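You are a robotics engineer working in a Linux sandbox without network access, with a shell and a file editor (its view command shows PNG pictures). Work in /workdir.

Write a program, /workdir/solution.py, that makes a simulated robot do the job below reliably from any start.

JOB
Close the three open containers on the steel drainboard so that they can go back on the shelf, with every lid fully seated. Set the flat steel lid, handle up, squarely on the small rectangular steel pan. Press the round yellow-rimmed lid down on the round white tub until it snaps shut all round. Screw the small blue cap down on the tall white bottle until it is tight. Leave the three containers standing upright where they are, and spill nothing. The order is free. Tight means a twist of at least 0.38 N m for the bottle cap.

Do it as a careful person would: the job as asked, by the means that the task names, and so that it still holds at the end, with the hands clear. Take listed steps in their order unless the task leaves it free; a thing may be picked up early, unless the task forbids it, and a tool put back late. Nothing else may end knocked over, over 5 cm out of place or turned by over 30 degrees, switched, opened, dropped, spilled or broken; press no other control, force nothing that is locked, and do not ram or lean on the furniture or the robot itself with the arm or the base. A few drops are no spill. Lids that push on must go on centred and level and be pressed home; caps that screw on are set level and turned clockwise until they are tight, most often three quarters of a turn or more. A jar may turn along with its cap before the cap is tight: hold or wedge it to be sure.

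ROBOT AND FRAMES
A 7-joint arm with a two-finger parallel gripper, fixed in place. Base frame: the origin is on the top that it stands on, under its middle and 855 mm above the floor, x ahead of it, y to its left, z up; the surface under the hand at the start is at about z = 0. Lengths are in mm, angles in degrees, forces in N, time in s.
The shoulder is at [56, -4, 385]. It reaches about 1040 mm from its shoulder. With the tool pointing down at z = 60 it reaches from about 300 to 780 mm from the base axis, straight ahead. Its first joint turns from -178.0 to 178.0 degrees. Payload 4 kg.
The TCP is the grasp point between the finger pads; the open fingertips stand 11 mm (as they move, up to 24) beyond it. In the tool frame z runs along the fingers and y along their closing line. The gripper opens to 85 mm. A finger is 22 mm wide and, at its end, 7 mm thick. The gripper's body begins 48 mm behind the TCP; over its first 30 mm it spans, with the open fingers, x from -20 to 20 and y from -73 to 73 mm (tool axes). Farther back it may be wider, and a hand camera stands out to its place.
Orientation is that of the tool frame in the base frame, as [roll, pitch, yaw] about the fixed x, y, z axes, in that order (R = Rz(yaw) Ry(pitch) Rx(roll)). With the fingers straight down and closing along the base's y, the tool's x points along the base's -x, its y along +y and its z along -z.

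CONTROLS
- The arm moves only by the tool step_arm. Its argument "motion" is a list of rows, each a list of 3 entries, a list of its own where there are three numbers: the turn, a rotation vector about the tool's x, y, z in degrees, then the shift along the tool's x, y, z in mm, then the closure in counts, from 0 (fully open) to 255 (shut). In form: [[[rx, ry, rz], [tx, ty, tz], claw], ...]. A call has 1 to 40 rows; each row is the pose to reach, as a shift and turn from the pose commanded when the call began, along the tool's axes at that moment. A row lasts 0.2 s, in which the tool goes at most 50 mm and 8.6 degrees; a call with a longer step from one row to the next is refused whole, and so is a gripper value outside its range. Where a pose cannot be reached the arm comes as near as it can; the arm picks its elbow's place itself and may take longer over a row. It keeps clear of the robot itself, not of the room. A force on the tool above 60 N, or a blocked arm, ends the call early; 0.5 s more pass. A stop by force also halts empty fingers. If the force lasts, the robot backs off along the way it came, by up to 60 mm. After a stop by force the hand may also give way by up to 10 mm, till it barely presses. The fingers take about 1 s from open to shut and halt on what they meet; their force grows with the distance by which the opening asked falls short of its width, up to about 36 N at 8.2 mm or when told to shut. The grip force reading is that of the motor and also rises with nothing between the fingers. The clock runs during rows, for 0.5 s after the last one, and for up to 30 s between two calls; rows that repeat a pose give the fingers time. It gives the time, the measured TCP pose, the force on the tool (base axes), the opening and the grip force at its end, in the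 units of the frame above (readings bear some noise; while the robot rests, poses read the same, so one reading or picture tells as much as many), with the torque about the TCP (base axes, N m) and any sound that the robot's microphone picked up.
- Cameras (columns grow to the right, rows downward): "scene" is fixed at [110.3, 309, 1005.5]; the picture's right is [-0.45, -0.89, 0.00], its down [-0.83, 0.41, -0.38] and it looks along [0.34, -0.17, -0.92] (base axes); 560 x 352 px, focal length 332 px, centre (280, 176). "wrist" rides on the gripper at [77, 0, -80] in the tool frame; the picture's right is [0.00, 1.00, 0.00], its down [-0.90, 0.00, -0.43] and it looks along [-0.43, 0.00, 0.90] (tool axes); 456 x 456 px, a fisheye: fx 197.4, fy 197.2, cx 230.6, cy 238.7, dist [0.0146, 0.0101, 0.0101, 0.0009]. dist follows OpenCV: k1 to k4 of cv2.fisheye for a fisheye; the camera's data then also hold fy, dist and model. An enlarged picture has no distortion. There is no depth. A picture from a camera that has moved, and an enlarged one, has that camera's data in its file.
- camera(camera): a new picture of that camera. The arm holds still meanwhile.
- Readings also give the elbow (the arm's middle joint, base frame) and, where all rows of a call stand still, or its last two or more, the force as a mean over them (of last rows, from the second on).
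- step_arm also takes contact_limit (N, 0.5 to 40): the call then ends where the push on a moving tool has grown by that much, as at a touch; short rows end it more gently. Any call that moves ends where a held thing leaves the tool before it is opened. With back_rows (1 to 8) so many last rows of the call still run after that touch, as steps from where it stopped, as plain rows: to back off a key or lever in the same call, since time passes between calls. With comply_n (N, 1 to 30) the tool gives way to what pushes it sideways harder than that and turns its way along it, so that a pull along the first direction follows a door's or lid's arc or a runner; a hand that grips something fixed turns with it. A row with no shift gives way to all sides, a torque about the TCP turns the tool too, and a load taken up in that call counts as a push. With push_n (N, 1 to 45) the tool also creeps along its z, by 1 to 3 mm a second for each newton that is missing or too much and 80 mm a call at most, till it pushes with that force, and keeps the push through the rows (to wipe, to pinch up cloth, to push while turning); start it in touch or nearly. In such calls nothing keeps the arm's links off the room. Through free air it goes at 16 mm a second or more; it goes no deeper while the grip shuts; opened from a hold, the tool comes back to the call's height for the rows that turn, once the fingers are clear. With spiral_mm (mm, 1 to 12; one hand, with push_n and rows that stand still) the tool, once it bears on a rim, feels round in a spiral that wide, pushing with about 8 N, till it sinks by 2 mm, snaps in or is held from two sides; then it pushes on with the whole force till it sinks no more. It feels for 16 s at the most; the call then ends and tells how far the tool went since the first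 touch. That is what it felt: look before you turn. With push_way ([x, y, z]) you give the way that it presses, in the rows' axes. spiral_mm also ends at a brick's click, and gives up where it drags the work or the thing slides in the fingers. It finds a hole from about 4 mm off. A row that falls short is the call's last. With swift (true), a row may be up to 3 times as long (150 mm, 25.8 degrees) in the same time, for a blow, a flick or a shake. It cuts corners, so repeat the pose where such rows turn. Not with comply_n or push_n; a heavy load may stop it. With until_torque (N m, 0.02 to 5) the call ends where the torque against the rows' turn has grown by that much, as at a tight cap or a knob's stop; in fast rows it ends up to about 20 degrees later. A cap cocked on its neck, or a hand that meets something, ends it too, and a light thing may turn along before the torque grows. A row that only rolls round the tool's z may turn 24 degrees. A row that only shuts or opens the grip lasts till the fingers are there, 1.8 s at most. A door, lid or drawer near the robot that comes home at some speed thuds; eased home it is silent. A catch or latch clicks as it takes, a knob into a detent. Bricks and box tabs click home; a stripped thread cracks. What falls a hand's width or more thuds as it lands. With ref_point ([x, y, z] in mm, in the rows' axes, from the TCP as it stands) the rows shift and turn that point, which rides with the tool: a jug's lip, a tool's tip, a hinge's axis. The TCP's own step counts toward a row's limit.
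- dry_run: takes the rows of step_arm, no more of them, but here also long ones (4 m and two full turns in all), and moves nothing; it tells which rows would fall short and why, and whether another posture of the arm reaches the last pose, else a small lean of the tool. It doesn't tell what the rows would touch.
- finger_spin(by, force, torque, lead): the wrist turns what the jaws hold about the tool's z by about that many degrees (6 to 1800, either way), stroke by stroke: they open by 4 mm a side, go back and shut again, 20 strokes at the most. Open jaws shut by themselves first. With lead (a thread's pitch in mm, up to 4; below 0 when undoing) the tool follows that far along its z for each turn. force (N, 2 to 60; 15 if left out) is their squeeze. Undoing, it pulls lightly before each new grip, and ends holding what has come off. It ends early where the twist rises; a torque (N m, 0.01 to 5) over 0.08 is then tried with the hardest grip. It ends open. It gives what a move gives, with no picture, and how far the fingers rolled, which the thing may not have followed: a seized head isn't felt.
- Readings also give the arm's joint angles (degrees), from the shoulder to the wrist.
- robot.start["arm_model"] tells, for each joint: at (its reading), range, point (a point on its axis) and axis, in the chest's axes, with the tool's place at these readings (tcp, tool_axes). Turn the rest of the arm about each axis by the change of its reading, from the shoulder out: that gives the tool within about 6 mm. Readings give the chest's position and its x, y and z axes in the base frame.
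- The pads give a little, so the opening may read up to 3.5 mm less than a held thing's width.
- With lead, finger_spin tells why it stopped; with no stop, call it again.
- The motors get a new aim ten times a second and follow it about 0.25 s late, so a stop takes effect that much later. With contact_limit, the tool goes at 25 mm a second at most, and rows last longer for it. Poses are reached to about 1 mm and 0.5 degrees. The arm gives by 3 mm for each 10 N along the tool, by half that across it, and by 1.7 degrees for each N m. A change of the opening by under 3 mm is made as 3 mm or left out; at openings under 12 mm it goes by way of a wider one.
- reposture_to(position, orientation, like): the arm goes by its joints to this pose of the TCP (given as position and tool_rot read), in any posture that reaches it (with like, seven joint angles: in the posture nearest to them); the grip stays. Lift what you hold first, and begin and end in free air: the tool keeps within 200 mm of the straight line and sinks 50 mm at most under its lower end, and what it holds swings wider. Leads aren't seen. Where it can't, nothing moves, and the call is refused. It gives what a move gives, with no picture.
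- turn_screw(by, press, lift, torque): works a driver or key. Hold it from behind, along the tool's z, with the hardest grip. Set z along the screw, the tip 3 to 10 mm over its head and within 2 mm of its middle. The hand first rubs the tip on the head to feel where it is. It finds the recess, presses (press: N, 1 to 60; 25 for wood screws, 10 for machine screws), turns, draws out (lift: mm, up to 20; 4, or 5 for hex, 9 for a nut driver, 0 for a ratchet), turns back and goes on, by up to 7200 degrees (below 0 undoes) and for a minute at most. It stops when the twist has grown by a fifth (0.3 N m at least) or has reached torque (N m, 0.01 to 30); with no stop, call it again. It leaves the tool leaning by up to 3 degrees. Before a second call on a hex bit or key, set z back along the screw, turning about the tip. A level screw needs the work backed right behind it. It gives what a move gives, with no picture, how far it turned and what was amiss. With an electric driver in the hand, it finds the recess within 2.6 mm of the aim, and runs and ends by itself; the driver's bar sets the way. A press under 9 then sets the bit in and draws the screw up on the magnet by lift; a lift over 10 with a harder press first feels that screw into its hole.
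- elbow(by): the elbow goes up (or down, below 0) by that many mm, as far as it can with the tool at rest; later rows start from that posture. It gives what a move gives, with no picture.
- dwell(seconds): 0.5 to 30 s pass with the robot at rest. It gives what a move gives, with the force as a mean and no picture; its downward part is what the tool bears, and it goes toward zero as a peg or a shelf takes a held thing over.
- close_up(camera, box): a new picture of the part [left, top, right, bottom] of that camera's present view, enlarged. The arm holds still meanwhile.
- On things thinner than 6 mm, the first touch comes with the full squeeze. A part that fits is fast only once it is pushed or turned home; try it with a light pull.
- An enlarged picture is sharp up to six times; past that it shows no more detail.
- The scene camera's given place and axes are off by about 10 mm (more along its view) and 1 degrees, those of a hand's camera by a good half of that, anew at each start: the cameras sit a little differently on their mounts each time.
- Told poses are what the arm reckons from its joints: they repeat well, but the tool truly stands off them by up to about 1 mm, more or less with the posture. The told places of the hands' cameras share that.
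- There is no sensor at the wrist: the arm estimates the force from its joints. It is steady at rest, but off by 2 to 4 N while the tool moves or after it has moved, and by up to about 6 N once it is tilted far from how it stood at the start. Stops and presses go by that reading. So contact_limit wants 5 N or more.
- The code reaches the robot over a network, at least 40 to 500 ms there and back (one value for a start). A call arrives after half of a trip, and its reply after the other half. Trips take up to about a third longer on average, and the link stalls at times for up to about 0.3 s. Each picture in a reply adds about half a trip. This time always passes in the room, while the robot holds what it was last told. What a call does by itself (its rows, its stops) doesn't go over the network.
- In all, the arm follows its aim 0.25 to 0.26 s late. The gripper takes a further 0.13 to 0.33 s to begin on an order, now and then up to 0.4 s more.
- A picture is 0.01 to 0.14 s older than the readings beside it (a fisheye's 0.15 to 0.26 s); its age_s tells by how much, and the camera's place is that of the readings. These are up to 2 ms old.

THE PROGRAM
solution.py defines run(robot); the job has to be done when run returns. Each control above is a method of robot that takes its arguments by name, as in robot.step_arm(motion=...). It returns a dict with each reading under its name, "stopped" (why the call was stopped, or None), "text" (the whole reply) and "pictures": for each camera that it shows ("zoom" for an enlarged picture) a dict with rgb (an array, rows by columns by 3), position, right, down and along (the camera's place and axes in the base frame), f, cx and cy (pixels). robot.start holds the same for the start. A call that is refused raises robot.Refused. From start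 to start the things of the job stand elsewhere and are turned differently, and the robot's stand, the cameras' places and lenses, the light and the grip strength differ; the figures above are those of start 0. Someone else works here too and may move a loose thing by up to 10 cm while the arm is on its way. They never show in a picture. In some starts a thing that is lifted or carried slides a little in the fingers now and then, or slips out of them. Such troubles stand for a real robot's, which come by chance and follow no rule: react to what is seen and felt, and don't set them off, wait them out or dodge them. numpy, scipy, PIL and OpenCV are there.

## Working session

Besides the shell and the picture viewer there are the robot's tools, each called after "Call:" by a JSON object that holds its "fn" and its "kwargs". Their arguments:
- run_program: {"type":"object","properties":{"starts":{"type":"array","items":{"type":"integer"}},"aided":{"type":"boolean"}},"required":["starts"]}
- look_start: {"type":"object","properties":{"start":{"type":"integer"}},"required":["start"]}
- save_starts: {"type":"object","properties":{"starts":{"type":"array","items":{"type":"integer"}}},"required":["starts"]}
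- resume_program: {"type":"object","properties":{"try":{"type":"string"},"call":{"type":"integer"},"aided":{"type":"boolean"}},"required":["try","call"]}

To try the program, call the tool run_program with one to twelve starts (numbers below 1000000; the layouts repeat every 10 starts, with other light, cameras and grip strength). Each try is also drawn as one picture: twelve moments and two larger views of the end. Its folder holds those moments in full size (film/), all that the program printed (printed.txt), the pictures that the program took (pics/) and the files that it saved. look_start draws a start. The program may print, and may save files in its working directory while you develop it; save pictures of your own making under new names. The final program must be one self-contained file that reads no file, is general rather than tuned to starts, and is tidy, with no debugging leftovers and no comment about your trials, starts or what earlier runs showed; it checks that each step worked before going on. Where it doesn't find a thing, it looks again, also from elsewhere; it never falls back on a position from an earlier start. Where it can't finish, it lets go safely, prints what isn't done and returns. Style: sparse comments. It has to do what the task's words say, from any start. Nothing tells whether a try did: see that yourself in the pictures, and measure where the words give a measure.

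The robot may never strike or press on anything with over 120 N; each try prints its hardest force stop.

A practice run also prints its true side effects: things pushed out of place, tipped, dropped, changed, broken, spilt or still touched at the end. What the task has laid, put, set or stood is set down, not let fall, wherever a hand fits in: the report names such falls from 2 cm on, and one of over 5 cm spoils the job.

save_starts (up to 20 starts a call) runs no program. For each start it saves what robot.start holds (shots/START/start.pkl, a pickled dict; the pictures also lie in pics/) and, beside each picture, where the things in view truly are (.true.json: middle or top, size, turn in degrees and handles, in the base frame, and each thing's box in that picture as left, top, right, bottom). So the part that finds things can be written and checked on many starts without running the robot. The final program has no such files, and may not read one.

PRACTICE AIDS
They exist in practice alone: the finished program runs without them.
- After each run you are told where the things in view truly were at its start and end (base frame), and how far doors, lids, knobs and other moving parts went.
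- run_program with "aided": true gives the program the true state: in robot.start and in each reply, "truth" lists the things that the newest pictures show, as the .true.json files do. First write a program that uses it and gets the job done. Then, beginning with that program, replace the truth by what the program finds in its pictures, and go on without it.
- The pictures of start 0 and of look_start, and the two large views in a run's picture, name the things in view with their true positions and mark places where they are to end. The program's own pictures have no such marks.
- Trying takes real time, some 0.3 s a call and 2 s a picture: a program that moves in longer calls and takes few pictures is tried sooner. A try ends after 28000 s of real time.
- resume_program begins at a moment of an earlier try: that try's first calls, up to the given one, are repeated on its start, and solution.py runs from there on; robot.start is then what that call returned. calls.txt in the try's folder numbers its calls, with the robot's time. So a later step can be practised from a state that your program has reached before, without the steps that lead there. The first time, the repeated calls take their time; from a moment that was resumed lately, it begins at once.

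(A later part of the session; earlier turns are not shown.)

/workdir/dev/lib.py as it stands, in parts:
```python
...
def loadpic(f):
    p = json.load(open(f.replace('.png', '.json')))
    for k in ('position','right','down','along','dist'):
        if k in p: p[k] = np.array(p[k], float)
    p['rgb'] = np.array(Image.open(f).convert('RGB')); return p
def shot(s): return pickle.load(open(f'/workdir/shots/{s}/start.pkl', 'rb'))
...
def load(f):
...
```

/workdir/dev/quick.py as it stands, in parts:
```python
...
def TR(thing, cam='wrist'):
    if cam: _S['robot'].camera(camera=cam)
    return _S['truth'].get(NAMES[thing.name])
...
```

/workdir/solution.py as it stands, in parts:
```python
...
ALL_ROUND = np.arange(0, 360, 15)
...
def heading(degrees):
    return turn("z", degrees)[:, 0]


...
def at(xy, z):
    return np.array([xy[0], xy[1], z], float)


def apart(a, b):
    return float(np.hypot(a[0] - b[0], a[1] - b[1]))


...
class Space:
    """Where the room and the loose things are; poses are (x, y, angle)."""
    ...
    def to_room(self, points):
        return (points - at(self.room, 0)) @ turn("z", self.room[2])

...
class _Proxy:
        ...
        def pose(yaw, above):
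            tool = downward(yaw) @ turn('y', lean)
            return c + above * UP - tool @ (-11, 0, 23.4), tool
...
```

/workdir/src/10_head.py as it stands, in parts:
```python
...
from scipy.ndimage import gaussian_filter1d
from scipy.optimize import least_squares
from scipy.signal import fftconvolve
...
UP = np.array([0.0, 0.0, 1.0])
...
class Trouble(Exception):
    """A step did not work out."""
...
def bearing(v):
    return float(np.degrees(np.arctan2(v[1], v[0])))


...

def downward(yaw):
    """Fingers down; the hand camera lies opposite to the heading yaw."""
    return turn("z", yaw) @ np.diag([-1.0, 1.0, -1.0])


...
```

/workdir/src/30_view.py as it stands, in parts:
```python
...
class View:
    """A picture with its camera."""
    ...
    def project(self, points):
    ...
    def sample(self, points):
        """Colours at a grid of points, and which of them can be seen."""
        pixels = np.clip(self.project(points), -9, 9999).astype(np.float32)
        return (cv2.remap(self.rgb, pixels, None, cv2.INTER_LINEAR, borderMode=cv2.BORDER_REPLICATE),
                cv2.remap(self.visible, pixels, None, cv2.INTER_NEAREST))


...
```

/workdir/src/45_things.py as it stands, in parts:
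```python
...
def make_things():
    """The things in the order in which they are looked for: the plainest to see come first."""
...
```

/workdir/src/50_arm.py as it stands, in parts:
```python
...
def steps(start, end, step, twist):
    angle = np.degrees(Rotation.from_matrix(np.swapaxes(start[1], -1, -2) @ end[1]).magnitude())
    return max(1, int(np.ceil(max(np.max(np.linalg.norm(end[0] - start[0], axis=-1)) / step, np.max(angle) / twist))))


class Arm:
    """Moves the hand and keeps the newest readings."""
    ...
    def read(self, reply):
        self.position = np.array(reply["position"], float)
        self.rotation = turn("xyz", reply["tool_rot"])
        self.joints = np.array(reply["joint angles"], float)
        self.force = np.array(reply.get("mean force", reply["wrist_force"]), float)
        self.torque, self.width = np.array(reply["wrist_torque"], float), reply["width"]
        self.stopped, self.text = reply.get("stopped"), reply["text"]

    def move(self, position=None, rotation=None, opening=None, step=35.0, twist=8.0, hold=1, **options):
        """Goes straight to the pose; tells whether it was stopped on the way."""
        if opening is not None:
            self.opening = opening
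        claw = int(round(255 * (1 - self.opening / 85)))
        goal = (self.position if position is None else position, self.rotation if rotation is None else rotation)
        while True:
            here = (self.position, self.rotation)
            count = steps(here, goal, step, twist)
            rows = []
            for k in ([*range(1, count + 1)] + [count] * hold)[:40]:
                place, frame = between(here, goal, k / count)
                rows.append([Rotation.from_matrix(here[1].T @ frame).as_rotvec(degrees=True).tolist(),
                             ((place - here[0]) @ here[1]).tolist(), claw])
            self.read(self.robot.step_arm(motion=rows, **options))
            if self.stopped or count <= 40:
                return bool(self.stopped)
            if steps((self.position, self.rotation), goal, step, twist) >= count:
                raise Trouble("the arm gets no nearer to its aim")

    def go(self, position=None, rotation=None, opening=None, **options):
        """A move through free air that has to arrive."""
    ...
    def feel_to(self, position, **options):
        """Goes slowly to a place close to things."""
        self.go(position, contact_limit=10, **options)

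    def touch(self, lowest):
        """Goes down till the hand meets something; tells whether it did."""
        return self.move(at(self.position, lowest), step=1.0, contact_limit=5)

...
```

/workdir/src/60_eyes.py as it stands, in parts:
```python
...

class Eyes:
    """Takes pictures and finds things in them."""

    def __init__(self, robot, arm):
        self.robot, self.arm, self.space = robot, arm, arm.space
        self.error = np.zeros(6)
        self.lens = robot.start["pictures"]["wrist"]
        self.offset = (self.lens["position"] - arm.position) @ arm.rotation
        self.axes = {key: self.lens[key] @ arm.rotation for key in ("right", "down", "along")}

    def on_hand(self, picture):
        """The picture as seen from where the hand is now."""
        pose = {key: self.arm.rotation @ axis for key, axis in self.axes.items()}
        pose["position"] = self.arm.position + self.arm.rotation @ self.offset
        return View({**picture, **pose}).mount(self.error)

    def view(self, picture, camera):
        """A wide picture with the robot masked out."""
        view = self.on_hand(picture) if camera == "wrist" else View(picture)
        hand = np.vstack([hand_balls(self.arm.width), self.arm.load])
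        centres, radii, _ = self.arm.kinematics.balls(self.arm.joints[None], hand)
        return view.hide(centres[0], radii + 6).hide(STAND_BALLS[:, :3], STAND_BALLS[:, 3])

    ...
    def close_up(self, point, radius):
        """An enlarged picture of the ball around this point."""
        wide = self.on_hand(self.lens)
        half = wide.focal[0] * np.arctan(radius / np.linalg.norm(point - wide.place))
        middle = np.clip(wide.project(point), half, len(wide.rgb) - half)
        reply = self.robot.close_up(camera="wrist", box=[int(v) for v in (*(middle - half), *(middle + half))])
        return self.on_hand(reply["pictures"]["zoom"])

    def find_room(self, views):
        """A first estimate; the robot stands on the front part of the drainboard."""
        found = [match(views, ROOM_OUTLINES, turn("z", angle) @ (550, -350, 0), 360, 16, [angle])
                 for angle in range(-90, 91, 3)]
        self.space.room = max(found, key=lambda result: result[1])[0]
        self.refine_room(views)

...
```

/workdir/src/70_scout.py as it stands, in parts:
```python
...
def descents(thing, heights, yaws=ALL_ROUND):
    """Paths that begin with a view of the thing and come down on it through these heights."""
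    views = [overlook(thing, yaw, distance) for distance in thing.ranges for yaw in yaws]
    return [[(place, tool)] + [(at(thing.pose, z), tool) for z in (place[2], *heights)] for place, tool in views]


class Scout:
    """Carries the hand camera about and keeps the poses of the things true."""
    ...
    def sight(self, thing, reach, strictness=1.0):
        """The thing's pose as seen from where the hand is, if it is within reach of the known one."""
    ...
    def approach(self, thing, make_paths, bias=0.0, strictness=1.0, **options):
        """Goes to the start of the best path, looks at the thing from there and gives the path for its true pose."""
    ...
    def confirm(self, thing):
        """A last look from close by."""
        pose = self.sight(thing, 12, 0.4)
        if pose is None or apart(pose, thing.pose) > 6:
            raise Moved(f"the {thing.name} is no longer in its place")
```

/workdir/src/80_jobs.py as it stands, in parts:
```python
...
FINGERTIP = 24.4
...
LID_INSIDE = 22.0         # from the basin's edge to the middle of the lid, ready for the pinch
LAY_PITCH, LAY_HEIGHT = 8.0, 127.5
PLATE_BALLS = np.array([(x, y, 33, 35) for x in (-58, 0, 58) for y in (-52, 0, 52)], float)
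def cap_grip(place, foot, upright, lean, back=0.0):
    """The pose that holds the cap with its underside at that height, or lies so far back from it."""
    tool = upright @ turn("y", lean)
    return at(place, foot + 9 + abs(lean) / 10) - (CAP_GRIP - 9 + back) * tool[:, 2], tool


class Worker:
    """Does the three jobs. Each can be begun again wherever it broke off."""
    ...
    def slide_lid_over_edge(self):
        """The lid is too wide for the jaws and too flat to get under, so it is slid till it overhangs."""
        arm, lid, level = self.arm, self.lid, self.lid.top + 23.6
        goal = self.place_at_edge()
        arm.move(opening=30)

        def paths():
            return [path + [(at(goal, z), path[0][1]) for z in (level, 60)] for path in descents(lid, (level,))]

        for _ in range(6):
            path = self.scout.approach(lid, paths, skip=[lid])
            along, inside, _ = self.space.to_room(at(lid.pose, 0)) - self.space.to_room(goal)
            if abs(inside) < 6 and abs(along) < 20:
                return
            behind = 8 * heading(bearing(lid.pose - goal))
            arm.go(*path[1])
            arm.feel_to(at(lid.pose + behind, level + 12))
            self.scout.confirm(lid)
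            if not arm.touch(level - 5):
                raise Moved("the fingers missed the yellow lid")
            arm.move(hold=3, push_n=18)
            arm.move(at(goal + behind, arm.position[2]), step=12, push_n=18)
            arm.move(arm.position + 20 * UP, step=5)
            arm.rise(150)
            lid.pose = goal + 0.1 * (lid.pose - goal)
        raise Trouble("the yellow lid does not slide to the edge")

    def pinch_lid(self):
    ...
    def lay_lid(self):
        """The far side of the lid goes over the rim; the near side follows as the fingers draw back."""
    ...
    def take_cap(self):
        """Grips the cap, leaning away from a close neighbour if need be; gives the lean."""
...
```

```bash
cd /workdir && python - <<'EOF'
exec(open('/workdir/dev/lib.py').read())
for r in ('021_start0','022_start0','023_start0','023_start1'):
    try: log=pickle.load(open(f'runs/{r}/log.pkl','rb'))
    except Exception as e: print(r,e); continue
    print(r)
    for e in log:
        if e['name']=='yellow lid' and e['foot']==0:
            print(e['call'],e['reach'],'guess',e['guess'],'true',e['truth']['lid']['centre'],'tcp',e['position'],'yaw',round(bearing(-e['rotation'][:,0])))
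EOF
sed -n 1,32p runs/023_start1/printed.txt | cut -c1-180
```

```text
021_start0
022_start0
134 30 guess [398.56  19.07   0.  ] true [400.0, 19.0, 5.0] tcp [475.3  19.3 149.4] yaw 0
149 30 guess [400.14  18.85   0.  ] true [400.0, 19.0, 5.0] tcp [474.3  -1.1 149. ] yaw -15
152 12 guess [399.69  18.85   2.98] true [400.0, 19.0, 5.0] tcp [399.4  26.9  45.2] yaw -15
162 30 guess [ 412.18 -109.65    0.3 ] true [419.0, -81.0, 5.0] tcp [ 489.7 -109.6  149.4] yaw 0
165 30 guess [418.33 -80.46  -0.  ] true [419.0, -81.0, 5.0] tcp [495.7 -80.1 149.7] yaw 0
169 30 guess [418.69 -80.61  17.93] true [419.0, -81.0, 5.0] tcp [495.2 -80.8 149.7] yaw 0
174 30 guess [418.82 -80.64  -0.  ] true [419.0, -81.0, 5.0] tcp [495.8 -80.3 149.7] yaw 0
187 30 guess [418.59 -80.74  -0.45] true [419.0, -81.0, 5.0] tcp [496.  -80.4 149.7] yaw 0
193 12 guess [418.56 -80.35  -0.  ] true [419.0, -81.0, 5.0] tcp [419.8 -72.   45.2] yaw 0
201 30 guess [ 414.06 -119.57   -0.  ] true [415.0, -108.0, 5.0] tcp [488.2 -99.9 149.8] yaw 15
279 30 guess [ 413.56 -105.93    0.  ] true [415.0, -108.0, 5.0] tcp [480.4 -67.  149.7] yaw 30
302 30 guess [ 414.57 -108.32    0.  ] true [415.0, -108.0, 5.0] tcp [414.6 -31.2 148.6] yaw 90
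306 12 guess [ 414.86 -108.39   -2.99] true [415.0, -108.0, 5.0] tcp [ 415.7 -100.2   44.7] yaw 90
316 30 guess [ 413.69 -122.37   -0.3 ] true [415.0, -122.0, 5.0] tcp [393.  -47.7 150.1] yaw 105
332 30 guess [ 414.51 -121.73   -0.  ] true [415.0, -122.0, 5.0] tcp [393.9 -47.2 149.7] yaw 105
393 30 guess [ 413.56 -120.93    0.  ] true [415.0, -122.0, 5.0] tcp [480.4 -82.4 149.4] yaw 30
417 30 guess [ 414.59 -121.79    0.  ] true [415.0, -122.0, 5.0] tcp [414.3 -45.1 149.3] yaw 90
473 30 guess [ 413.56 -120.93    0.  ] true [415.0, -122.0, 5.0] tcp [ 487.6 -101.1  150. ] yaw 15
497 30 guess [ 414.65 -121.76    0.  ] true [415.0, -122.0, 5.0] tcp [414.4 -44.6 149.7] yaw 90
551 30 guess [ 413.56 -120.93    0.  ] true [415.0, -122.0, 5.0] tcp [ 480.3 -159.7  149.2] yaw -30
570 30 guess [ 414.61 -121.58    0.  ] true [415.0, -122.0, 5.0] tcp [ 481.7 -160.2  149.9] yaw -30
023_start0
83 30 guess [398.56  18.28   0.  ] true [400.0, 19.0, 5.0] tcp [475.2  18.2 149.5] yaw 0
98 30 guess [399.6   18.63   0.  ] true [400.0, 19.0, 5.0] tcp [476.9  18.5 149.5] yaw 0
105 12 guess [399.72  19.08   0.  ] true [400.0, 19.0, 5.0] tcp [400.4  27.   45.3] yaw 0
114 30 guess [ 398.68 -110.34    0.  ] true [401.0, -72.0, 5.0] tcp [ 476.  -110.4  149.9] yaw 0
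115 115 guess [ 398.68 -110.34    0.  ] true [401.0, -72.0, 5.0] tcp [ 476.  -110.4  149.9] yaw 0
120 30 guess [400.76 -72.4    0.  ] true [401.0, -72.0, 5.0] tcp [475.8 -52.1 149.2] yaw 15
134 30 guess [400.78 -71.67  -0.  ] true [401.0, -72.0, 5.0] tcp [475.8 -91.8 150.1] yaw -15
140 12 guess [400.82 -71.95   0.  ] true [401.0, -72.0, 5.0] tcp [401.8 -63.8  45.1] yaw -15
148 30 guess [ 398.79 -119.45    0.  ] true [402.0, -101.0, 5.0] tcp [ 465.  -157.8  149.8] yaw -30
152 30 guess [ 401.25 -100.63    0.  ] true [402.0, -101.0, 5.0] tcp [ 467.4 -138.9  149.6] yaw -30
155 12 guess [ 401.6  -100.75    0.  ] true [402.0, -101.0, 5.0] tcp [402.7 -92.4  45.1] yaw -30
165 30 guess [ 398.87 -122.33    0.  ] true [402.0, -116.0, 5.0] tcp [ 452.9 -177.6  149.1] yaw -45
172 12 guess [ 401.21 -115.62    0.  ] true [402.0, -116.0, 5.0] tcp [ 403.8 -107.7   44.2] yaw -45
182 30 guess [ 398.83 -123.81    0.  ] true [401.0, -119.0, 5.0] tcp [ 437.2 -190.4  149.9] yaw -60
189 12 guess [ 400.9 -118.9    0. ] true [401.0, -119.0, 5.0] tcp [ 343.7 -217.8  169.5] yaw 150
023_start1
83 30 guess [ 400.15 -109.09    0.  ] true [400.0, -108.0, 5.0] tcp [ 477.1 -109.   149.5] yaw 0
92 30 guess [ 399.96 -107.43   -0.  ] true [400.0, -108.0, 5.0] tcp [ 476.7 -107.3  149.1] yaw 0
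99 12 guess [ 399.91 -107.21   -0.  ] true [400.0, -108.0, 5.0] tcp [399.9 -98.7  44.6] yaw 0
108 30 guess [ 399.63 -165.92    0.  ] true [400.0, -148.0, 5.0] tcp [ 476.5 -166.2  150. ] yaw 0
113 30 guess [ 399.76 -146.84    0.  ] true [400.0, -148.0, 5.0] tcp [ 476.8 -147.1  149.8] yaw 0
119 12 guess [ 399.55 -146.59    0.  ] true [400.0, -148.0, 5.0] tcp [ 399.5 -139.1   45.1] yaw 0
129 30 guess [ 399.59 -169.86    0.  ] true [399.0, -163.0, 5.0] tcp [ 476.  -170.2  149.1] yaw 0
134 12 guess [ 399.36 -162.     -0.  ] true [399.0, -163.0, 5.0] tcp [ 398.4 -153.8   45. ] yaw 0
142 30 guess [ 399.57 -171.4     0.  ] true [400.0, -167.0, 5.0] tcp [ 476.3 -171.4  149.5] yaw 0
149 12 guess [ 400.22 -166.31    0.  ] true [400.0, -167.0, 5.0] tcp [ 400.9 -158.5   45.1] yaw 0
158 30 guess [ 399.66 -171.83    0.  ] true [400.0, -169.0, 5.0] tcp [ 476.6 -171.7  149.7] yaw 0
166 12 guess [ 400.38 -168.03    0.  ] true [400.0, -169.0, 5.0] tcp [ 342.5 -266.5  169.8] yaw 150
180 30 guess [ 400.38 -168.03    0.  ] true [400.0, -169.0, 5.0] tcp [ 380.6 -242.1  149.9] yaw -105
186 12 guess [ 400.34 -168.93    0.  ] true [400.0, -169.0, 5.0] tcp [ 342.4 -267.6  169.8] yaw 149
[0] t0 survey
[45] t81 calibrate
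  [78] t142 sight tub r30 ok sc 0.51 sh 0.90 err [ 0.2 -0.4 -0. ] z 54.0 tilt 0 cam 237
[78] t142 slide_lid_over_edge
  [83] t152 sight yellow lid r30 ok sc 0.62 sh 1.00 err [-0.   0.6  0. ] z 5.0 tilt 0 cam 150
  bottle strayed?
  [88] t157 sight bottle r30 ok sc 0.51 sh 0.88 err [ 0.2  0.7 -0. ] z 119.0 tilt 0 cam 298
  [92] t163 sight yellow lid r30 ok sc 0.62 sh 1.00 err [-0.1  0.8  0. ] z 5.0 tilt 0 cam 149
  [99] t174 sight yellow lid r12 ok sc 0.52 sh 0.82 err [-0.8  0.8 -0. ] z 5.0 tilt 0 cam 45
  [108] t191 sight yellow lid r30 ok sc 0.62 sh 1.00 err [-0.2  1.2 -0. ] z 5.0 tilt 0 cam 150
  [113] t197 sight yellow lid r30 ok sc 0.62 sh 1.00 err [-0.5  1.4 -0. ] z 5.0 tilt 0 cam 150
  [119] t207 sight yellow lid r12 ok sc 0.52 sh 0.82 err [-0.9  1.  -0. ] z 5.0 tilt 0 cam 45
  [123] step_arm [] stopped in row 4: the held thing left the tool; the commanded pose is now the measured one [399.3, -165.0, 42.2] 30.4
  [129] t224 sight yellow lid r30 ok sc 0.62 sh 1.00 err [0.4 1.  0. ] z 5.0 tilt 0 cam 149
  [134] t233 sight yellow lid r12 ok sc 0.52 sh 0.81 err [-0.3  0.6  0. ] z 5.0 tilt 0 cam 45
  [138] step_arm [] stopped in row 4: the held thing left the tool; the commanded pose is now the measured one [399.1, -164.6, 37.8] 26.5
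  [142] t247 sight yellow lid r30 ok sc 0.62 sh 1.00 err [0.2 0.7 0. ] z 5.0 tilt 0 cam 150
  [149] t258 sight yellow lid r12 ok sc 0.52 sh 0.82 err [-0.3  0.4 -0. ] z 5.0 tilt 0 cam 45
  [153] step_arm [] stopped in row 4: the held thing left the tool; the commanded pose is now the measured one [400.4, -164.5, 37.9] 29.6
  [158] t273 sight yellow lid r30 ok sc 0.62 sh 1.00 err [0.4 1.  0. ] z 5.0 tilt 0 cam 150
[158] t273 pinch_lid
  [166] t287 sight yellow lid r12 ok sc 0.58 sh 0.51 err [-3.9 -4.7 -0. ] z 5.0 tilt 0 cam 170
Trouble: the yellow lid is no longer in its place
  [174] t300 sight tub r30 ok sc 0.51 sh 0.88 err [ 0.1 -0.3 -0. ] z 54.0 tilt 0 cam 237
[174] t300 slide_lid_over_edge
  [180] t310 sight yellow lid r30 ok sc 0.62 sh 1.00 err [0.3 0.1 0. ] z 5.0 tilt 0 cam 150
[180] t310 pinch_lid
  [186] t321 sight yellow lid r12 ok sc 0.58 sh 0.53 err [-3.7 -3.9 -0. ] z 5.0 tilt 0 cam 170
[195] t343 lay_lid
  [201] t352 sight tub r12 ok sc 0.50 sh 0.92 err [-2.9 -1.7 -0. ] z 54.0 tilt 0 cam 230
[206] t368 press_lid
  [216] t385 sight yellow lid r30 ok sc 0.62 sh 1.00 err [ 0.1 -0.1  0. ] z 107.0 tilt 0 cam 251
```

```bash
cd /workdir
python - <<'EOF'
import re
def sub(f, a, b, n=1):
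    s=open(f).read(); assert a in s, (f,a); open(f,'w').write(s.replace(a,b) if n==0 else s.replace(a,b,n))
sub('src/10_head.py','from scipy.optimize import least_squares','from scipy.optimize import differential_evolution, least_squares')
sub('src/10_head.py','def downward(yaw):','''def swing(start, end):
    """The least turn from one direction to another."""
    return Rotation.align_vectors([end], [start])[0].as_matrix()


def downward(yaw):''')
open('src/30_view.py','a').write('''def silhouette(view, tone):
    """A measure of how clearly the picture shows the contour of a convex set of points."""
    down, across = np.gradient(cv2.GaussianBlur(tone(view.rgb), (0, 0), len(view.rgb) / 130))
    size = np.hypot(down, across)
    field = np.dstack([across, down]) / (size + np.percentile(size, 99))[..., None]

    def clarity(points):
        corners = cv2.convexHull(np.float32(view.project(points)))
        sides = np.roll(corners, -1, 0) - corners
        slopes = cv2.remap(field, corners + sides * np.float32([[1], [3], [5], [7]]) / 8, None, cv2.INTER_LINEAR)
        return (slopes.mean(1) * sides[:, 0, ::-1] * (-1, 1)).sum() / np.linalg.norm(sides, axis=2).sum()

    return clarity


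''')
sub('src/60_eyes.py','    def find_room(self, views):','''    def in_hand(self, thing, base, axis, play):
        """The base and axis (tool frame) of a held round thing, which may have slid and tilted by its play."""
        arm, outline = self.arm, thing.fine[0]
        rims = [(point.real, point.imag, z) for point in outline.points[::2] for z in (0, outline.z)]
        rims = base - PADS + rims @ swing(UP, axis).T
        clarity = silhouette(self.close_up(arm.position + arm.rotation @ base, 1.6 * thing.radius), outline.tone)

        def moved(shares):
            return PADS + shares[:3] * play[:3], Rotation.from_rotvec(shares[3:] * play[3:], degrees=True).as_matrix()

        def cost(shares):
            pivot, tilt = moved(shares)
            return 0.02 * shares @ shares - clarity(arm.position + (pivot + rims @ tilt.T) @ arm.rotation.T)

        best = differential_evolution(cost, [(-1, 1)] * 6, popsize=8, tol=0.003, polish=False, seed=0, x0=np.zeros(6))
        if best.fun > -0.15:
            raise Trouble(f"the {thing.name} is not to be seen between the fingers")
        pivot, tilt = moved(best.x)
        return pivot + tilt @ (base - PADS), tilt @ axis

    def find_room(self, views):''')
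sub('src/60_eyes.py','\n\nclass Eyes:','PADS = np.array([0.0, 0.0, 17.0])\n\n\nclass Eyes:')
EOF
tail -30 src/30_view.py | head -14; python -c "import scipy; print(scipy.__version__)"
cat > dev/h2.py <<'EOF'
exec(open('/workdir/dev/lib.py').read())
cal=pickle.load(open('/workdir/dev/cal.pkl','rb')); cap=make_things()[1]
for run,n,lean in (('025_start1',78,25),('025_start8',58,25),('026_start9',60,25),('025_start2',51,0),('025_start3',65,0),('025_start5',49,0),('026_start7',59,0),('027_start12',47,0),('027_start14',63,0),('025_start4',55,0)):
    s=int(run.split('start')[1])
    class R: start=shot(s)
    arm=Arm(R,Space([])); eyes=Eyes(R,arm); eyes.error=cal[s]
    p=loadpic(f'runs/{run}/pics/{n:03d}_wrist.png')
    def cu(point,radius):
        wide=eyes.on_hand(p); z=point-wide.place; d=np.linalg.norm(z); z/=d; x=wide.axes[:,0]-z*(wide.axes[:,0]@z); x/=np.linalg.norm(x); y=np.cross(z,x); f=228*d/radius
        u,v=np.meshgrid(np.arange(456)-227.5,np.arange(456)-227.5)
        rgb,_=wide.sample(wide.place+u[...,None]*x+v[...,None]*y+f*z)
        return View(dict(rgb=rgb,position=wide.place,right=x,down=y,along=z,f=f,cx=228,cy=228))
    eyes.close_up=cu
    pos,tool=cap_grip((0,0),0,downward(0),lean); base,axis=-pos@tool,UP@tool
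    t=time.time(); b,a=eyes.in_hand(cap,base,axis,np.array([10,1,8,0,20,0.]))
    print(run,lean,tool@(b-base),tool@a,round(time.time()-t,2))
EOF
python dev/h2.py
```

```text
    return ((local - outline.points[nearest]) * np.conj(outline.normals[nearest])).real


def fit(view, outlines, pose, reach=2.5):
    """Refines a pose; also gives the share of the outlines that was found in place."""
    edges = [view.cast(trace(view, outline, pose, reach), outline.z) for outline in outlines]

    def misses(guess):
        return np.concatenate([offsets_from(*pair) for pair in zip(outlines, [guess] * len(edges), edges)]
                              + [(guess - pose) * 0.03])

    result = least_squares(misses, pose, loss="cauchy", f_scale=0.7)
    return result.x, (np.abs(result.fun[:-3]) < 1.2).sum() / sum(len(outline.points) for outline in outlines)

1.16.1
025_start1 25 [ 4.81 -0.17  2.31] [-0.05  0.    1.  ] 0.12
025_start8 25 [ 0.28 -0.28  2.18] [-0.02  0.    1.  ] 0.13
026_start9 25 [-0.74  0.04 -0.22] [0.01 0.   1.  ] 0.13
025_start2 0 [-0.3  -0.96  2.8 ] [-0.01  0.    1.  ] 0.13
025_start3 0 [ 2.55 -0.77  0.5 ] [-0.07  0.    1.  ] 0.15
025_start5 0 [ 1.26 -0.23  1.25] [-0.04  0.    1.  ] 0.14
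026_start7 0 [1.33 0.1  1.42] [-0.02  0.    1.  ] 0.15
027_start12 0 [ 0.87 -0.58  0.06] [-0.07  0.    1.  ] 0.14
027_start14 0 [ 0.2  -0.79  3.78] [-0.02  0.    1.  ] 0.15
025_start4 0 [-0.72 -0.24  3.65] [0. 0. 1.] 0.13
```

```bash
cd /workdir && python - <<'EOF'
def sub(f, a, b, n=1):
    s=open(f).read(); assert a in s, (f,a); open(f,'w').write(s.replace(a,b) if n==0 else s.replace(a,b,n))
sub('src/50_arm.py','''            if self.stopped or count <= 40:
                return bool(self.stopped)
''','''            if "left the tool" in str(self.stopped) and not len(self.load):
                continue
            if self.stopped or count <= 40:
                return bool(self.stopped)
''')
sub('src/50_arm.py','''        while True:
            here''','''        for _ in range(8):
            here''')
sub('src/50_arm.py','''            if steps((self.position, self.rotation), goal, step, twist) >= count:
                raise Trouble("the arm gets no nearer to its aim")
''','''        raise Trouble("the arm does not get to its aim")
''')
sub('src/70_scout.py','''        pose = self.sight(thing, 12, 0.4)
        if pose is None or apart(pose, thing.pose) > 6:
''','''        if self.sight(thing, 12, 0.4) is None:
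''')
sub('src/80_jobs.py','''            along, inside, _ = self.space.to_room(at(lid.pose, 0)) - self.space.to_room(goal)
            if abs(inside) < 6 and abs(along) < 20:
                return
            behind = 8 * heading(bearing(lid.pose - goal))
            arm.go(*path[1])
            arm.feel_to(at(lid.pose + behind, level + 12))
''','''            along, inside, _ = self.space.to_room(at(lid.pose, 0)) - self.space.to_room(goal)
            if abs(inside) < 6 and abs(along) < 20:
                return
            way, left = heading(bearing(goal - lid.pose)), apart(goal, lid.pose)
            stroke = min(left / DRAG_SHARE + 2, left + LID_INSIDE - 5, 150)
            arm.go(*path[1])
            arm.feel_to(at(lid.pose - (8 + stroke / 10) * way, level + 12))
''')
sub('src/80_jobs.py','''            arm.move(at(goal + behind, arm.position[2]), step=12, push_n=18)
''','''            arm.move(arm.position + stroke * way, step=12, push_n=18)
''')
sub('src/80_jobs.py','lid.pose = goal + 0.1 * (lid.pose - goal)','lid.pose = lid.pose + DRAG_SHARE * stroke * way')
sub('src/80_jobs.py','LAY_PITCH, LAY_HEIGHT','DRAG_SHARE = 0.68         # how far the lid follows the fingertips that drag it\nLAY_PITCH, LAY_HEIGHT')
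EOF
cat > dev/x6.py <<'EOF'
def experiment(w, robot):
    import json
    L = round(w.space.room[2]), 
    (cap_exp if MODE(w) else lid_exp)(w, robot)
def MODE(w): return TR(w.bottle, None)['centre'][0] > 570 or w.space.room[2] < -10
def cap_exp(w, robot):
    arm, cap, bottle = w.arm, w.cap, w.bottle
    lean = w.take_cap()
    def paths():
        views = [path[0] for path in descents(bottle, ())]
        return [[view] + [cap_grip(bottle.pose, bottle.top + above, view[1], lean) for above in (25, 10, -12)] for view in views]
    path = w.scout.approach(bottle, paths, skip=[bottle], opening=60)
    arm.go(*path[1], step=20); print('lean', lean)
    x = heading(bearing(path[0][1][:, 0]))
    for off in (0, 1.5, -1.5, 2.5, -2.5, 3.5, -3.5, 4.5):
        b = TR(bottle)['centre']; place = at(b, path[3][0][2]) + at(path[3][0] - bottle.pose, 0) + off * x
        arm.go(place + 20 * UP, step=15); c0 = TR(cap)['centre']
        hit = arm.touch(place[2] - 6); c, b1 = TR(cap), TR(bottle, None)
        print('off', off, 'true off', ((np.array(c0) - b) @ x).round(1), 'touch', hit, (arm.position[2] - place[2]).round(1), arm.force, 'cap', c['centre'], c['tilt'], 'bottle', np.array(b1['centre']) - b, b1['tilt'])
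        if off != 4.5: arm.go(arm.position + 25 * UP, step=5)
    arm.move(opening=60, hold=2); c, b1 = TR(cap), TR(bottle, None); print('released', c['centre'], c['tilt'], b1['centre'])
    arm.move(arm.position + 35 * UP, step=8)
def lid_exp(w, robot):
    arm, lid, tub = w.arm, w.lid, w.tub
    w.slide_lid_over_edge(); w.pinch_lid()
    true = tub.pose.copy(); s = Scout.sight
    Scout.confirm = lambda *a: None
    tub.pose = tub.pose + ERR[int(abs(tub.pose[0])) % len(ERR)]; print('err', tub.pose - true)
    w.lay_lid()
    level = tub.top + 5 + FINGERTIP; arm.move(opening=0)
    def rel():
        l, t = TR(lid), TR(tub, None); return f"lid {np.array(l['centre']) - at(t['centre'], 0)} tilt {l['tilt']} tub {t['centre'][:2]}"
    for k in range(3):
        path = w.scout.approach(lid, lambda: descents(lid, (level,), ALL_ROUND[::2]), skip=[lid, tub]); print(rel())
        arm.go(*path[1]); h = []
        for a in (0, 90, 180, 270):
            arm.go(at(lid.pose + 42 * heading(a), level + 12)); arm.touch(level - 8); h.append(arm.position[2] - FINGERTIP); arm.move(arm.position + 12 * UP, step=10)
        slope = np.array([h[0] - h[2], h[1] - h[3], 0]); print('heights', np.array(h), 'slope', slope, rel())
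        if np.linalg.norm(slope) < 1.5: break
        way = slope / np.linalg.norm(slope)
        arm.go(at(lid.pose - 15 * way, level + 14)); arm.touch(level - 8); arm.move(hold=2, push_n=8)
        for _ in range(4):
            arm.move(arm.position + 4 * way, step=2, push_n=8); print('  drag', arm.position, arm.force, rel())
        arm.move(arm.position + 30 * UP, step=10)
ERR = np.array([(6, 0, 0), (0, 6, 0), (-6, 0, 0), (0, -6, 0), (5, 5, 0), (-7, 7, 0)])
EOF
cat src/*.py dev/quick.py dev/x6.py > solution.py; python - <<'EOF'
import json
for s in range(10):
    T={}
    for c in ('wrist','scene'):
        for t in json.load(open(f'/workdir/shots/{s}/pics/000_{c}.true.json'))['things']: T[t['name']]=t['centre'][:2]
    print(s,T.get('pot detergent bottle'),T.get('soda crystals tub'),T.get('lid'))
EOF
```

```text
0 [591.0, 80.0] [386.0, 177.0] [400.0, 19.0]
1 [346.0, 81.0] [597.0, 137.0] None
2 [581.0, 68.0] [445.0, 181.0] None
3 [558.0, -62.0] [428.0, 129.0] None
4 [550.0, 43.0] [418.0, 172.0] None
5 [569.0, 41.0] [551.0, 271.0] None
6 [544.0, 170.0] [394.0, 219.0] None
7 [543.0, 38.0] [519.0, 202.0] None
8 [374.0, -366.0] [457.0, -180.0] None
9 [291.0, -390.0] [383.0, -192.0] [224.0, -271.0]
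```

Call:
{"fn": "run_program", "kwargs": {"starts": [2,8,3,4,5,6,7], "aided": true}}

```text
start 2: the program ran to its end; ended at 136 s after 100 calls; force stops 0; side effects: detergent bottle/cap tipped; picture: runs/030_start2/film.png
truly, at the start (base frame, mm): steel pan lid middle [244.0, 455.0, 18.0], turned -101.0 degrees; sixth size steel pan middle [564.0, 412.0, 33.0], turned 114.0 degrees; soda crystals tub middle [445.0, 181.0, 54.0], turned 57.0 degrees; pot detergent bottle middle [581.0, 68.0, 119.0], turned -91.0 degrees; bottle cap middle [280.0, 230.0, 9.0], turned -90.0 degrees
truly, at the end (base frame, mm): steel pan lid middle [244.0, 455.0, 18.0], turned -101.0 degrees; sixth size steel pan middle [564.0, 412.0, 33.0], turned 114.0 degrees; soda crystals tub middle [445.0, 181.0, 54.0], turned 57.0 degrees; pot detergent bottle middle [565.0, 83.0, 119.0], turned -95.0 degrees; lid middle [400.0, 29.0, 5.0], turned -90.0 degrees; bottle cap middle [580.0, 286.0, 9.0], turned 111.0 degrees; left mixer hot tap middle [635.0, -280.0, 158.0], turned to 0.0 degrees (shut 0.0, open 120.0); left swing spout middle [573.0, -332.0, 201.0], turned to -38.0 degrees (shut -70.0, open 70.0)
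truly, parts that move: left mixer hot tap turns from 0 (shut) to 120 (open) degrees: 0 at the start, 0 to 0 on the way, 0 at the end; left swing spout turns from -70 (shut) to 70 (open) degrees: -38 at the start, -38 to -38 on the way, -38 at the end
lean 0
off 0 true off 0.9 touch True 0.7 [1.9 0.9 1.4] cap [582.0, 68.0, 235.0] 0 bottle [1. 1. 0.] 0
off 1.5 true off 2.2 touch True 0.9 [1.7 2.4 1.2] cap [580.0, 74.0, 235.0] 0 bottle [2. 2. 0.] 0
off -1.5 true off -1.4 touch True 0.6 [0.3 2.  2.3] cap [574.0, 74.0, 235.0] 0 bottle [-2. -1.  0.] 0
off 2.5 true off 3.1 touch True 12.6 [2.1 0.8 2.8] cap [574.0, 79.0, 247.0] 1 bottle [0. 0. 0.] 0
off -2.5 true off -2.2 touch True 0.7 [3.  1.8 1.4] cap [569.0, 77.0, 235.0] 1 bottle [-2. -1.  0.] 0
off 3.5 true off 4.5 touch True 12.6 [1.4 1.5 2.6] cap [569.0, 84.0, 247.0] 1 bottle [0. 0. 0.] 0
off -3.5 true off -2.2 touch True 12.2 [1.6 1.8 1.6] cap [563.0, 81.0, 247.0] 1 bottle [0. 0. 0.] 0
off 4.5 true off 5.0 touch True 12.5 [0.6 1.1 2.5] cap [570.0, 86.0, 247.0] 1 bottle [0. 0. 0.] 0
  [98] step_arm ['heard: thud'] None [569.0, 85.4, 263.5] 59.5
released [577.0, 307.0, 24.0] 119 [565.0, 83.0, 119.0]
calls 100 time 135.8

start 8: the program ran to its end; ended at 158 s after 110 calls; force stops 0; side effects: none; picture: runs/030_start8/film.png
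truly, at the start (base frame, mm): steel pan lid middle [391.0, 233.0, 18.0], turned 10.0 degrees; sixth size steel pan middle [633.0, -90.0, 33.0], turned 130.0 degrees; soda crystals tub middle [457.0, -180.0, 54.0], turned -111.0 degrees; pot detergent bottle middle [374.0, -366.0, 119.0], turned 30.0 degrees
truly, at the end (base frame, mm): steel pan lid middle [391.0, 233.0, 18.0], turned 10.0 degrees; sixth size steel pan middle [633.0, -90.0, 33.0], turned 130.0 degrees; soda crystals tub middle [457.0, -180.0, 54.0], turned -111.0 degrees; pot detergent bottle middle [376.0, -366.0, 119.0], turned 29.0 degrees; bottle cap middle [383.0, -367.0, 238.0], turned 77.0 degrees; lid middle [265.0, -293.0, 5.0], turned -135.0 degrees; left mixer hot tap middle [216.0, -612.0, 158.0], turned to 0.0 degrees (shut 0.0, open 120.0); left swing spout middle [136.0, -605.0, 201.0], turned to -38.0 degrees (shut -70.0, open 70.0)
truly, parts that move: left mixer hot tap turns from 0 (shut) to 120 (open) degrees: 0 at the start, 0 to 0 on the way, 0 at the end; left swing spout turns from -70 (shut) to 70 (open) degrees: -38 at the start, -38 to -38 on the way, -38 at the end
lean 25
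off 0 true off 2.0 touch True -1.0 [-1.2  0.8  0.6] cap [377.0, -366.0, 237.0] 6 bottle [2. 0. 0.] 0
off 1.5 true off 4.0 touch True 7.1 [-2.3  1.6  0.6] cap [379.0, -366.0, 245.0] 6 bottle [0. 0. 0.] 0
off -1.5 true off 1.0 touch True -0.8 [-0.5 -0.7 -0.1] cap [377.0, -366.0, 237.0] 6 bottle [0. 0. 0.] 0
off 2.5 true off 4.0 touch True 7.6 [-1.9 -1.1  0.7] cap [381.0, -366.0, 245.0] 6 bottle [0. 0. 0.] 0
off -2.5 true off 0.0 touch True -0.7 [-1.6 -0.5  1. ] cap [376.0, -366.0, 238.0] 9 bottle [0. 0. 0.] 0
off 3.5 true off 6.0 touch True 6.2 [ 0.  -1.3  2. ] cap [382.0, -366.0, 245.0] 9 bottle [0. 0. 0.] 0
off -3.5 true off 0.0 touch True -0.8 [-1.5 -0.6  1.7] cap [376.0, -366.0, 238.0] 9 bottle [0. 0. 0.] 0
off 4.5 true off 8.0 touch True 6.3 [-2.   0.3  0.2] cap [383.0, -367.0, 245.0] 9 bottle [0. 0. 0.] 0
released [383.0, -367.0, 238.0] 34 [376.0, -366.0, 119.0]
calls 110 time 158.1

start 3: the program ran to its end; ended at 353 s after 205 calls; force stops 0; side effects: none; picture: runs/030_start3/film.png
truly, at the start (base frame, mm): steel pan lid middle [197.0, 435.0, 18.0], turned -126.0 degrees; sixth size steel pan middle [535.0, 425.0, 33.0], turned 176.0 degrees; soda crystals tub middle [428.0, 129.0, 54.0], turned 135.0 degrees; pot detergent bottle middle [558.0, -62.0, 119.0], turned -177.0 degrees
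truly, at the end (base frame, mm): steel pan lid middle [197.0, 435.0, 18.0], turned -126.0 degrees; sixth size steel pan middle [535.0, 425.0, 33.0], turned 176.0 degrees; soda crystals tub middle [442.0, 130.0, 54.0], turned 135.0 degrees; pot detergent bottle middle [558.0, -62.0, 119.0], turned -177.0 degrees; lid middle [442.0, 130.0, 107.0], turned -73.0 degrees; bottle cap middle [280.0, 230.0, 9.0], turned -90.0 degrees; left mixer hot tap middle [635.0, -280.0, 158.0], turned to 0.0 degrees (shut 0.0, open 120.0); left swing spout middle [573.0, -332.0, 201.0], turned to -38.0 degrees (shut -70.0, open 70.0)
truly, parts that move: left mixer hot tap turns from 0 (shut) to 120 (open) degrees: 0 at the start, 0 to 0 on the way, 0 at the end; left swing spout turns from -70 (shut) to 70 (open) degrees: -38 at the start, -38 to -38 on the way, -38 at the end; left mixer cold tap turns from 0 (shut) to 120 (open) degrees: 0 at the start, 0 to 0 on the way, 0 at the end
  [46] step_arm [] stopped in row 4: the held thing left the tool; the commanded pose is now the measured one [429.4, -109.9, 32.7] 29.7
err [-6.  0.  0.]
lid [ -7.  -2. 111.] tilt 6 tub [428.0, 129.0]
heights [115.5 115.5 110.7 113.6] slope [4.8 1.9 0. ] lid [ -8.  -2. 111.] tilt 6 tub [428.0, 129.0]
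  drag [409.1 122.5 137. ] [-4.7 -3.6  7.5] lid [ -7.  -1. 110.] tilt 5 tub [429.0, 129.0]
  drag [412.9 124.1 137. ] [-3.7 -2.6  7.6] lid [ -5.  -1. 110.] tilt 5 tub [430.0, 130.0]
  drag [416.6 125.3 137.1] [-4.9 -2.8  7.4] lid [ -4.   0. 110.] tilt 5 tub [432.0, 130.0]
  drag [420.2 126.9 137.7] [-5.5 -2.1  8.8] lid [ -3.   0. 110.] tilt 4 tub [434.0, 131.0]
lid [ -2.   0. 110.] tilt 4 tub [434.0, 131.0]
heights [115.3 113.3 111.3 114.1] slope [ 4.  -0.8  0. ] lid [ -1.   0. 110.] tilt 3 tub [434.0, 131.0]
  drag [420.  134.1 135.1] [-3.4 -0.3  7.5] lid [  0.   0. 107.] tilt 0 tub [436.0, 131.0]
  drag [423.4 133.7 135.3] [-5.2  0.   8.2] lid [  1.   0. 107.] tilt 0 tub [437.0, 131.0]
  drag [427.2 132.7 135.3] [-4.8 -0.2  6.7] lid [  1.   0. 107.] tilt 0 tub [439.0, 131.0]
  drag [431.7 131.8 135.3] [-5.2  1.2  6.5] lid [  0.   0. 107.] tilt 0 tub [442.0, 130.0]
  [182] step_arm ['heard: snap'] None [433.0, 130.5, 162.2] 0.0
lid [  0.   0. 107.] tilt 0 tub [442.0, 130.0]
heights [111.2 111.1 111.1 111.1] slope [0.1 0.  0. ] lid [  0.   0. 107.] tilt 0 tub [442.0, 130.0]
calls 205 time 352.3

start 4: the program ran to its end; ended at 268 s after 166 calls; force stops 1, the hardest at 60 N; side effects: none; picture: runs/030_start4/film.png
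truly, at the start (base frame, mm): steel pan lid middle [180.0, 363.0, 18.0], turned 3.0 degrees; sixth size steel pan middle [450.0, 437.0, 33.0], turned -117.0 degrees; soda crystals tub middle [418.0, 172.0, 54.0], turned -2.0 degrees; pot detergent bottle middle [550.0, 43.0, 119.0], turned -61.0 degrees
truly, at the end (base frame, mm): steel pan lid middle [180.0, 363.0, 18.0], turned 3.0 degrees; sixth size steel pan middle [450.0, 437.0, 33.0], turned -117.0 degrees; soda crystals tub middle [418.0, 172.0, 54.0], turned -2.0 degrees; pot detergent bottle middle [550.0, 43.0, 119.0], turned -61.0 degrees; lid middle [417.0, 172.0, 107.0], turned -74.0 degrees; bottle cap middle [280.0, 230.0, 9.0], turned -90.0 degrees
truly, parts that move: left swing spout turns from -70 (shut) to 70 (open) degrees: -38 at the start, -38 to -38 on the way, -38 at the end; left mixer hot tap turns from 0 (shut) to 120 (open) degrees: 0 at the start, 0 to 0 on the way, 0 at the end; left mixer cold tap turns from 0 (shut) to 120 (open) degrees: 0 at the start, 0 to 0 on the way, 0 at the end
  [29] step_arm [] stopped in row 4: the force on the tool passed its limit at 60 N (the readings are from after the stop); the c [400.3, 16.7, 32.7] 29.2
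  [47] step_arm [] stopped in row 3: the held thing left the tool; the commanded pose is now the measured one [400.9, -118.8, 36.4] 27.6
  [62] step_arm [] stopped in row 5: the held thing left the tool; the commanded pose is now the measured one [399.7, -124.4, 40.0] 30.8
err [5. 5. 0.]
lid [  4.   4. 110.] tilt 5 tub [418.0, 172.0]
heights [111.1 112.8 116.  115.9] slope [-4.9 -3.1  0. ] lid [  5.   3. 110.] tilt 5 tub [418.0, 172.0]
  drag [434.4 184.5 137.3] [3.7 1.1 6.3] lid [  5.   3. 110.] tilt 5 tub [418.0, 172.0]
  drag [431.1 181.7 136.8] [3.6 0.6 8.9] lid [  2.   0. 109.] tilt 4 tub [418.0, 172.0]
  drag [428.1 180.3 135.4] [4.4 1.4 6.6] lid [ -1.  -1. 107.] tilt 0 tub [418.0, 172.0]
  drag [424.4 177.8 135.4] [5.6 2.8 8. ] lid [ -1.  -1. 107.] tilt 0 tub [418.0, 172.0]
lid [ -1.  -1. 107.] tilt 0 tub [418.0, 172.0]
heights [111.3 111.3 111.3 111.2] slope [0.  0.1 0. ] lid [ -1.   0. 107.] tilt 0 tub [418.0, 172.0]
calls 165 time 267.7

start 5: the program ran to its end; ended at 360 s after 201 calls; force stops 0; side effects: none; picture: runs/030_start5/film.png
truly, at the start (base frame, mm): steel pan lid middle [205.0, 372.0, 18.0], turned 6.0 degrees; sixth size steel pan middle [433.0, 446.0, 33.0], turned 170.0 degrees; soda crystals tub middle [551.0, 271.0, 54.0], turned -6.0 degrees; pot detergent bottle middle [569.0, 41.0, 119.0], turned 168.0 degrees
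truly, at the end (base frame, mm): steel pan lid middle [205.0, 372.0, 18.0], turned 6.0 degrees; sixth size steel pan middle [433.0, 446.0, 33.0], turned 170.0 degrees; soda crystals tub middle [563.0, 269.0, 54.0], turned -5.0 degrees; pot detergent bottle middle [569.0, 41.0, 119.0], turned 168.0 degrees; lid middle [563.0, 269.0, 107.0], turned -159.0 degrees; bottle cap middle [280.0, 230.0, 9.0], turned -90.0 degrees
truly, parts that move: left swing spout turns from -70 (shut) to 70 (open) degrees: -38 at the start, -38 to -38 on the way, -38 at the end; left mixer hot tap turns from 0 (shut) to 120 (open) degrees: 0 at the start, 0 to 0 on the way, 0 at the end; left mixer cold tap turns from 0 (shut) to 120 (open) degrees: 0 at the start, 0 to 0 on the way, 0 at the end
  [51] step_arm [] stopped in row 4: the held thing left the tool; the commanded pose is now the measured one [406.4, -127.4, 43.1] 29.5
err [-7.  7.  0.]
lid [-19.   6. 110.] tilt 8 tub [551.0, 271.0]
heights [116.2 114.3 110.6 116.6] slope [ 5.6 -2.3  0. ] lid [-20.   6. 110.] tilt 8 tub [551.0, 271.0]
  drag [520.1 282.4 138. ] [-4.3  0.2  9.4] lid [-19.   6. 110.] tilt 7 tub [551.0, 271.0]
  drag [523.8 281.7 138.1] [-4.6  1.3  8.4] lid [-17.   5. 110.] tilt 7 tub [553.0, 271.0]
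  drag [527.4 280.2 138.3] [-4.7  2.   8. ] lid [-15.   4. 110.] tilt 6 tub [554.0, 271.0]
  drag [531.  278.9 138.3] [-4.3  2.2  7.7] lid [-12.   4. 110.] tilt 6 tub [555.0, 270.0]
lid [-12.   3. 110.] tilt 6 tub [555.0, 270.0]
heights [116.5 115.1 111.6 116.7] slope [ 4.9 -1.6  0. ] lid [-12.   3. 110.] tilt 6 tub [555.0, 270.0]
  drag [530.5 277.9 138.1] [-3.3  0.7  7.8] lid [-11.   3. 110.] tilt 6 tub [555.0, 270.0]
  drag [534.7 277.  138.3] [-3.9  0.6  8.3] lid [ -9.   2. 110.] tilt 6 tub [556.0, 270.0]
  drag [538.7 276.1 138.6] [-3.9  1.1  7.7] lid [ -7.   1. 110.] tilt 6 tub [558.0, 270.0]
  drag [542.6 275.  138.4] [-3.6  2.4  9. ] lid [ -5.   1. 110.] tilt 5 tub [560.0, 269.0]
lid [ -5.   1. 110.] tilt 5 tub [560.0, 269.0]
heights [116.8 114.8 111.8 116.3] slope [ 5.  -1.5  0. ] lid [ -6.   1. 110.] tilt 5 tub [560.0, 269.0]
  drag [541.8 274.2 138.3] [-4.5 -0.3  8.3] lid [ -4.   1. 110.] tilt 5 tub [560.0, 269.0]
  drag [545.9 274.  138.3] [-4.2  1.   7.2] lid [ -3.   1. 110.] tilt 5 tub [563.0, 269.0]
  drag [550.6 271.7 136.4] [-2.6  0.2  8.2] lid [  1.   0. 107.] tilt 0 tub [563.0, 269.0]
  drag [553.9 271.4 136.3] [-3.5  0.8  7.8] lid [  1.   0. 107.] tilt 0 tub [563.0, 269.0]
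calls 201 time 359.4

start 6: the program ran to its end; ended at 277 s after 159 calls; force stops 0; side effects: none; picture: runs/030_start6/film.png
truly, at the start (base frame, mm): steel pan lid middle [121.0, 349.0, 18.0], turned 54.0 degrees; sixth size steel pan middle [543.0, 432.0, 33.0], turned -29.0 degrees; soda crystals tub middle [394.0, 219.0, 54.0], turned -178.0 degrees; pot detergent bottle middle [544.0, 170.0, 119.0], turned 141.0 degrees
truly, at the end (base frame, mm): steel pan lid middle [121.0, 349.0, 18.0], turned 54.0 degrees; sixth size steel pan middle [543.0, 432.0, 33.0], turned -29.0 degrees; pot detergent bottle middle [544.0, 170.0, 119.0], turned 141.0 degrees; lid middle [391.0, 215.0, 107.0], turned -58.0 degrees; bottle cap middle [280.0, 230.0, 9.0], turned -90.0 degrees
truly, parts that move: left swing spout turns from -70 (shut) to 70 (open) degrees: -38 at the start, -38 to -38 on the way, -38 at the end; left mixer hot tap turns from 0 (shut) to 120 (open) degrees: 0 at the start, 0 to 0 on the way, 0 at the end
  [32] step_arm [] stopped in row 3: the held thing left the tool; the commanded pose is now the measured one [406.0, -77.2, 38.1] 27.1
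  [64] step_arm [] stopped in row 4: the held thing left the tool; the commanded pose is now the measured one [409.3, -123.2, 42.3] 30.0
err [5. 5. 0.]
lid [  2.   5. 110.] tilt 5 tub [394.0, 219.0]
heights [113.  111.8 115.9 116.4] slope [-2.9 -4.6  0. ] lid [  2.   5. 110.] tilt 5 tub [394.0, 219.0]
  drag [404.6 236.1 137.7] [0.6 1.4 7.7] lid [  3.   5. 110.] tilt 5 tub [394.0, 219.0]
  drag [402.8 233.3 137.6] [2.  3.  8.2] lid [  3.   4. 110.] tilt 5 tub [393.0, 218.0]
  drag [401.  230.3 138. ] [1.8 3.5 8. ] lid [  2.   3. 110.] tilt 5 tub [392.0, 216.0]
  drag [395.6 224.  135.8] [-1.   0.4  4.5] lid [ -1.   0. 107.] tilt 0 tub [392.0, 215.0]
  [134] step_arm ['heard: snap'] None [395.6, 223.3, 163.5] 0.0
lid [ -1.   0. 107.] tilt 0 tub [392.0, 215.0]
heights [111.7 111.7 111.7 111.6] slope [0.  0.1 0. ] lid [ -1.   0. 107.] tilt 0 tub [392.0, 215.0]
calls 159 time 276.8

start 7: the program ran to its end; ended at 237 s after 143 calls; force stops 0; side effects: none; picture: runs/030_start7/film.png
truly, at the start (base frame, mm): steel pan lid middle [197.0, 383.0, 18.0], turned 98.0 degrees; sixth size steel pan middle [499.0, 377.0, 33.0], turned -83.0 degrees; soda crystals tub middle [519.0, 202.0, 54.0], turned 87.0 degrees; pot detergent bottle middle [543.0, 38.0, 119.0], turned 51.0 degrees
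truly, at the end (base frame, mm): steel pan lid middle [197.0, 383.0, 18.0], turned 98.0 degrees; sixth size steel pan middle [499.0, 377.0, 33.0], turned -83.0 degrees; soda crystals tub middle [519.0, 202.0, 54.0], turned 87.0 degrees; pot detergent bottle middle [543.0, 38.0, 119.0], turned 51.0 degrees; lid middle [519.0, 202.0, 107.0], turned 164.0 degrees; bottle cap middle [230.0, 230.0, 9.0], turned -90.0 degrees
truly, parts that move: left swing spout turns from -70 (shut) to 70 (open) degrees: -38 at the start, -38 to -38 on the way, -38 at the end; left mixer hot tap turns from 0 (shut) to 120 (open) degrees: 0 at the start, 0 to 0 on the way, 0 at the end; left mixer cold tap turns from 0 (shut) to 120 (open) degrees: 0 at the start, 0 to 0 on the way, 0 at the end
err [ 0. -6.  0.]
lid [  1.  -5. 111.] tilt 6 tub [519.0, 202.0]
heights [114.8 115.8 115.9 111.3] slope [-1.1  4.5  0. ] lid [  1.  -5. 111.] tilt 6 tub [519.0, 202.0]
  drag [524.3 183.6 138.4] [ 3.2 -5.8  7.3] lid [  1.  -4. 110.] tilt 5 tub [519.0, 202.0]
  drag [522.3 190.2 135.9] [ 2.8 -1.1  5.2] lid [  0.   0. 107.] tilt 0 tub [519.0, 202.0]
  drag [522.  192.5 135.8] [ 2.1 -3.8  7.1] lid [  0.   0. 107.] tilt 0 tub [519.0, 202.0]
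  drag [521.9 195.7 135.8] [ 3.4 -5.8  7.9] lid [  0.   0. 107.] tilt 0 tub [519.0, 202.0]
  [125] step_arm ['heard: snap'] None [520.1, 197.5, 163.1] 0.0
lid [  0.   0. 107.] tilt 0 tub [519.0, 202.0]
heights [111.7 111.5 111.5 111.6] slope [ 0.2 -0.1  0. ] lid [  0.   0. 107.] tilt 0 tub [519.0, 202.0]
calls 143 time 236.9
```

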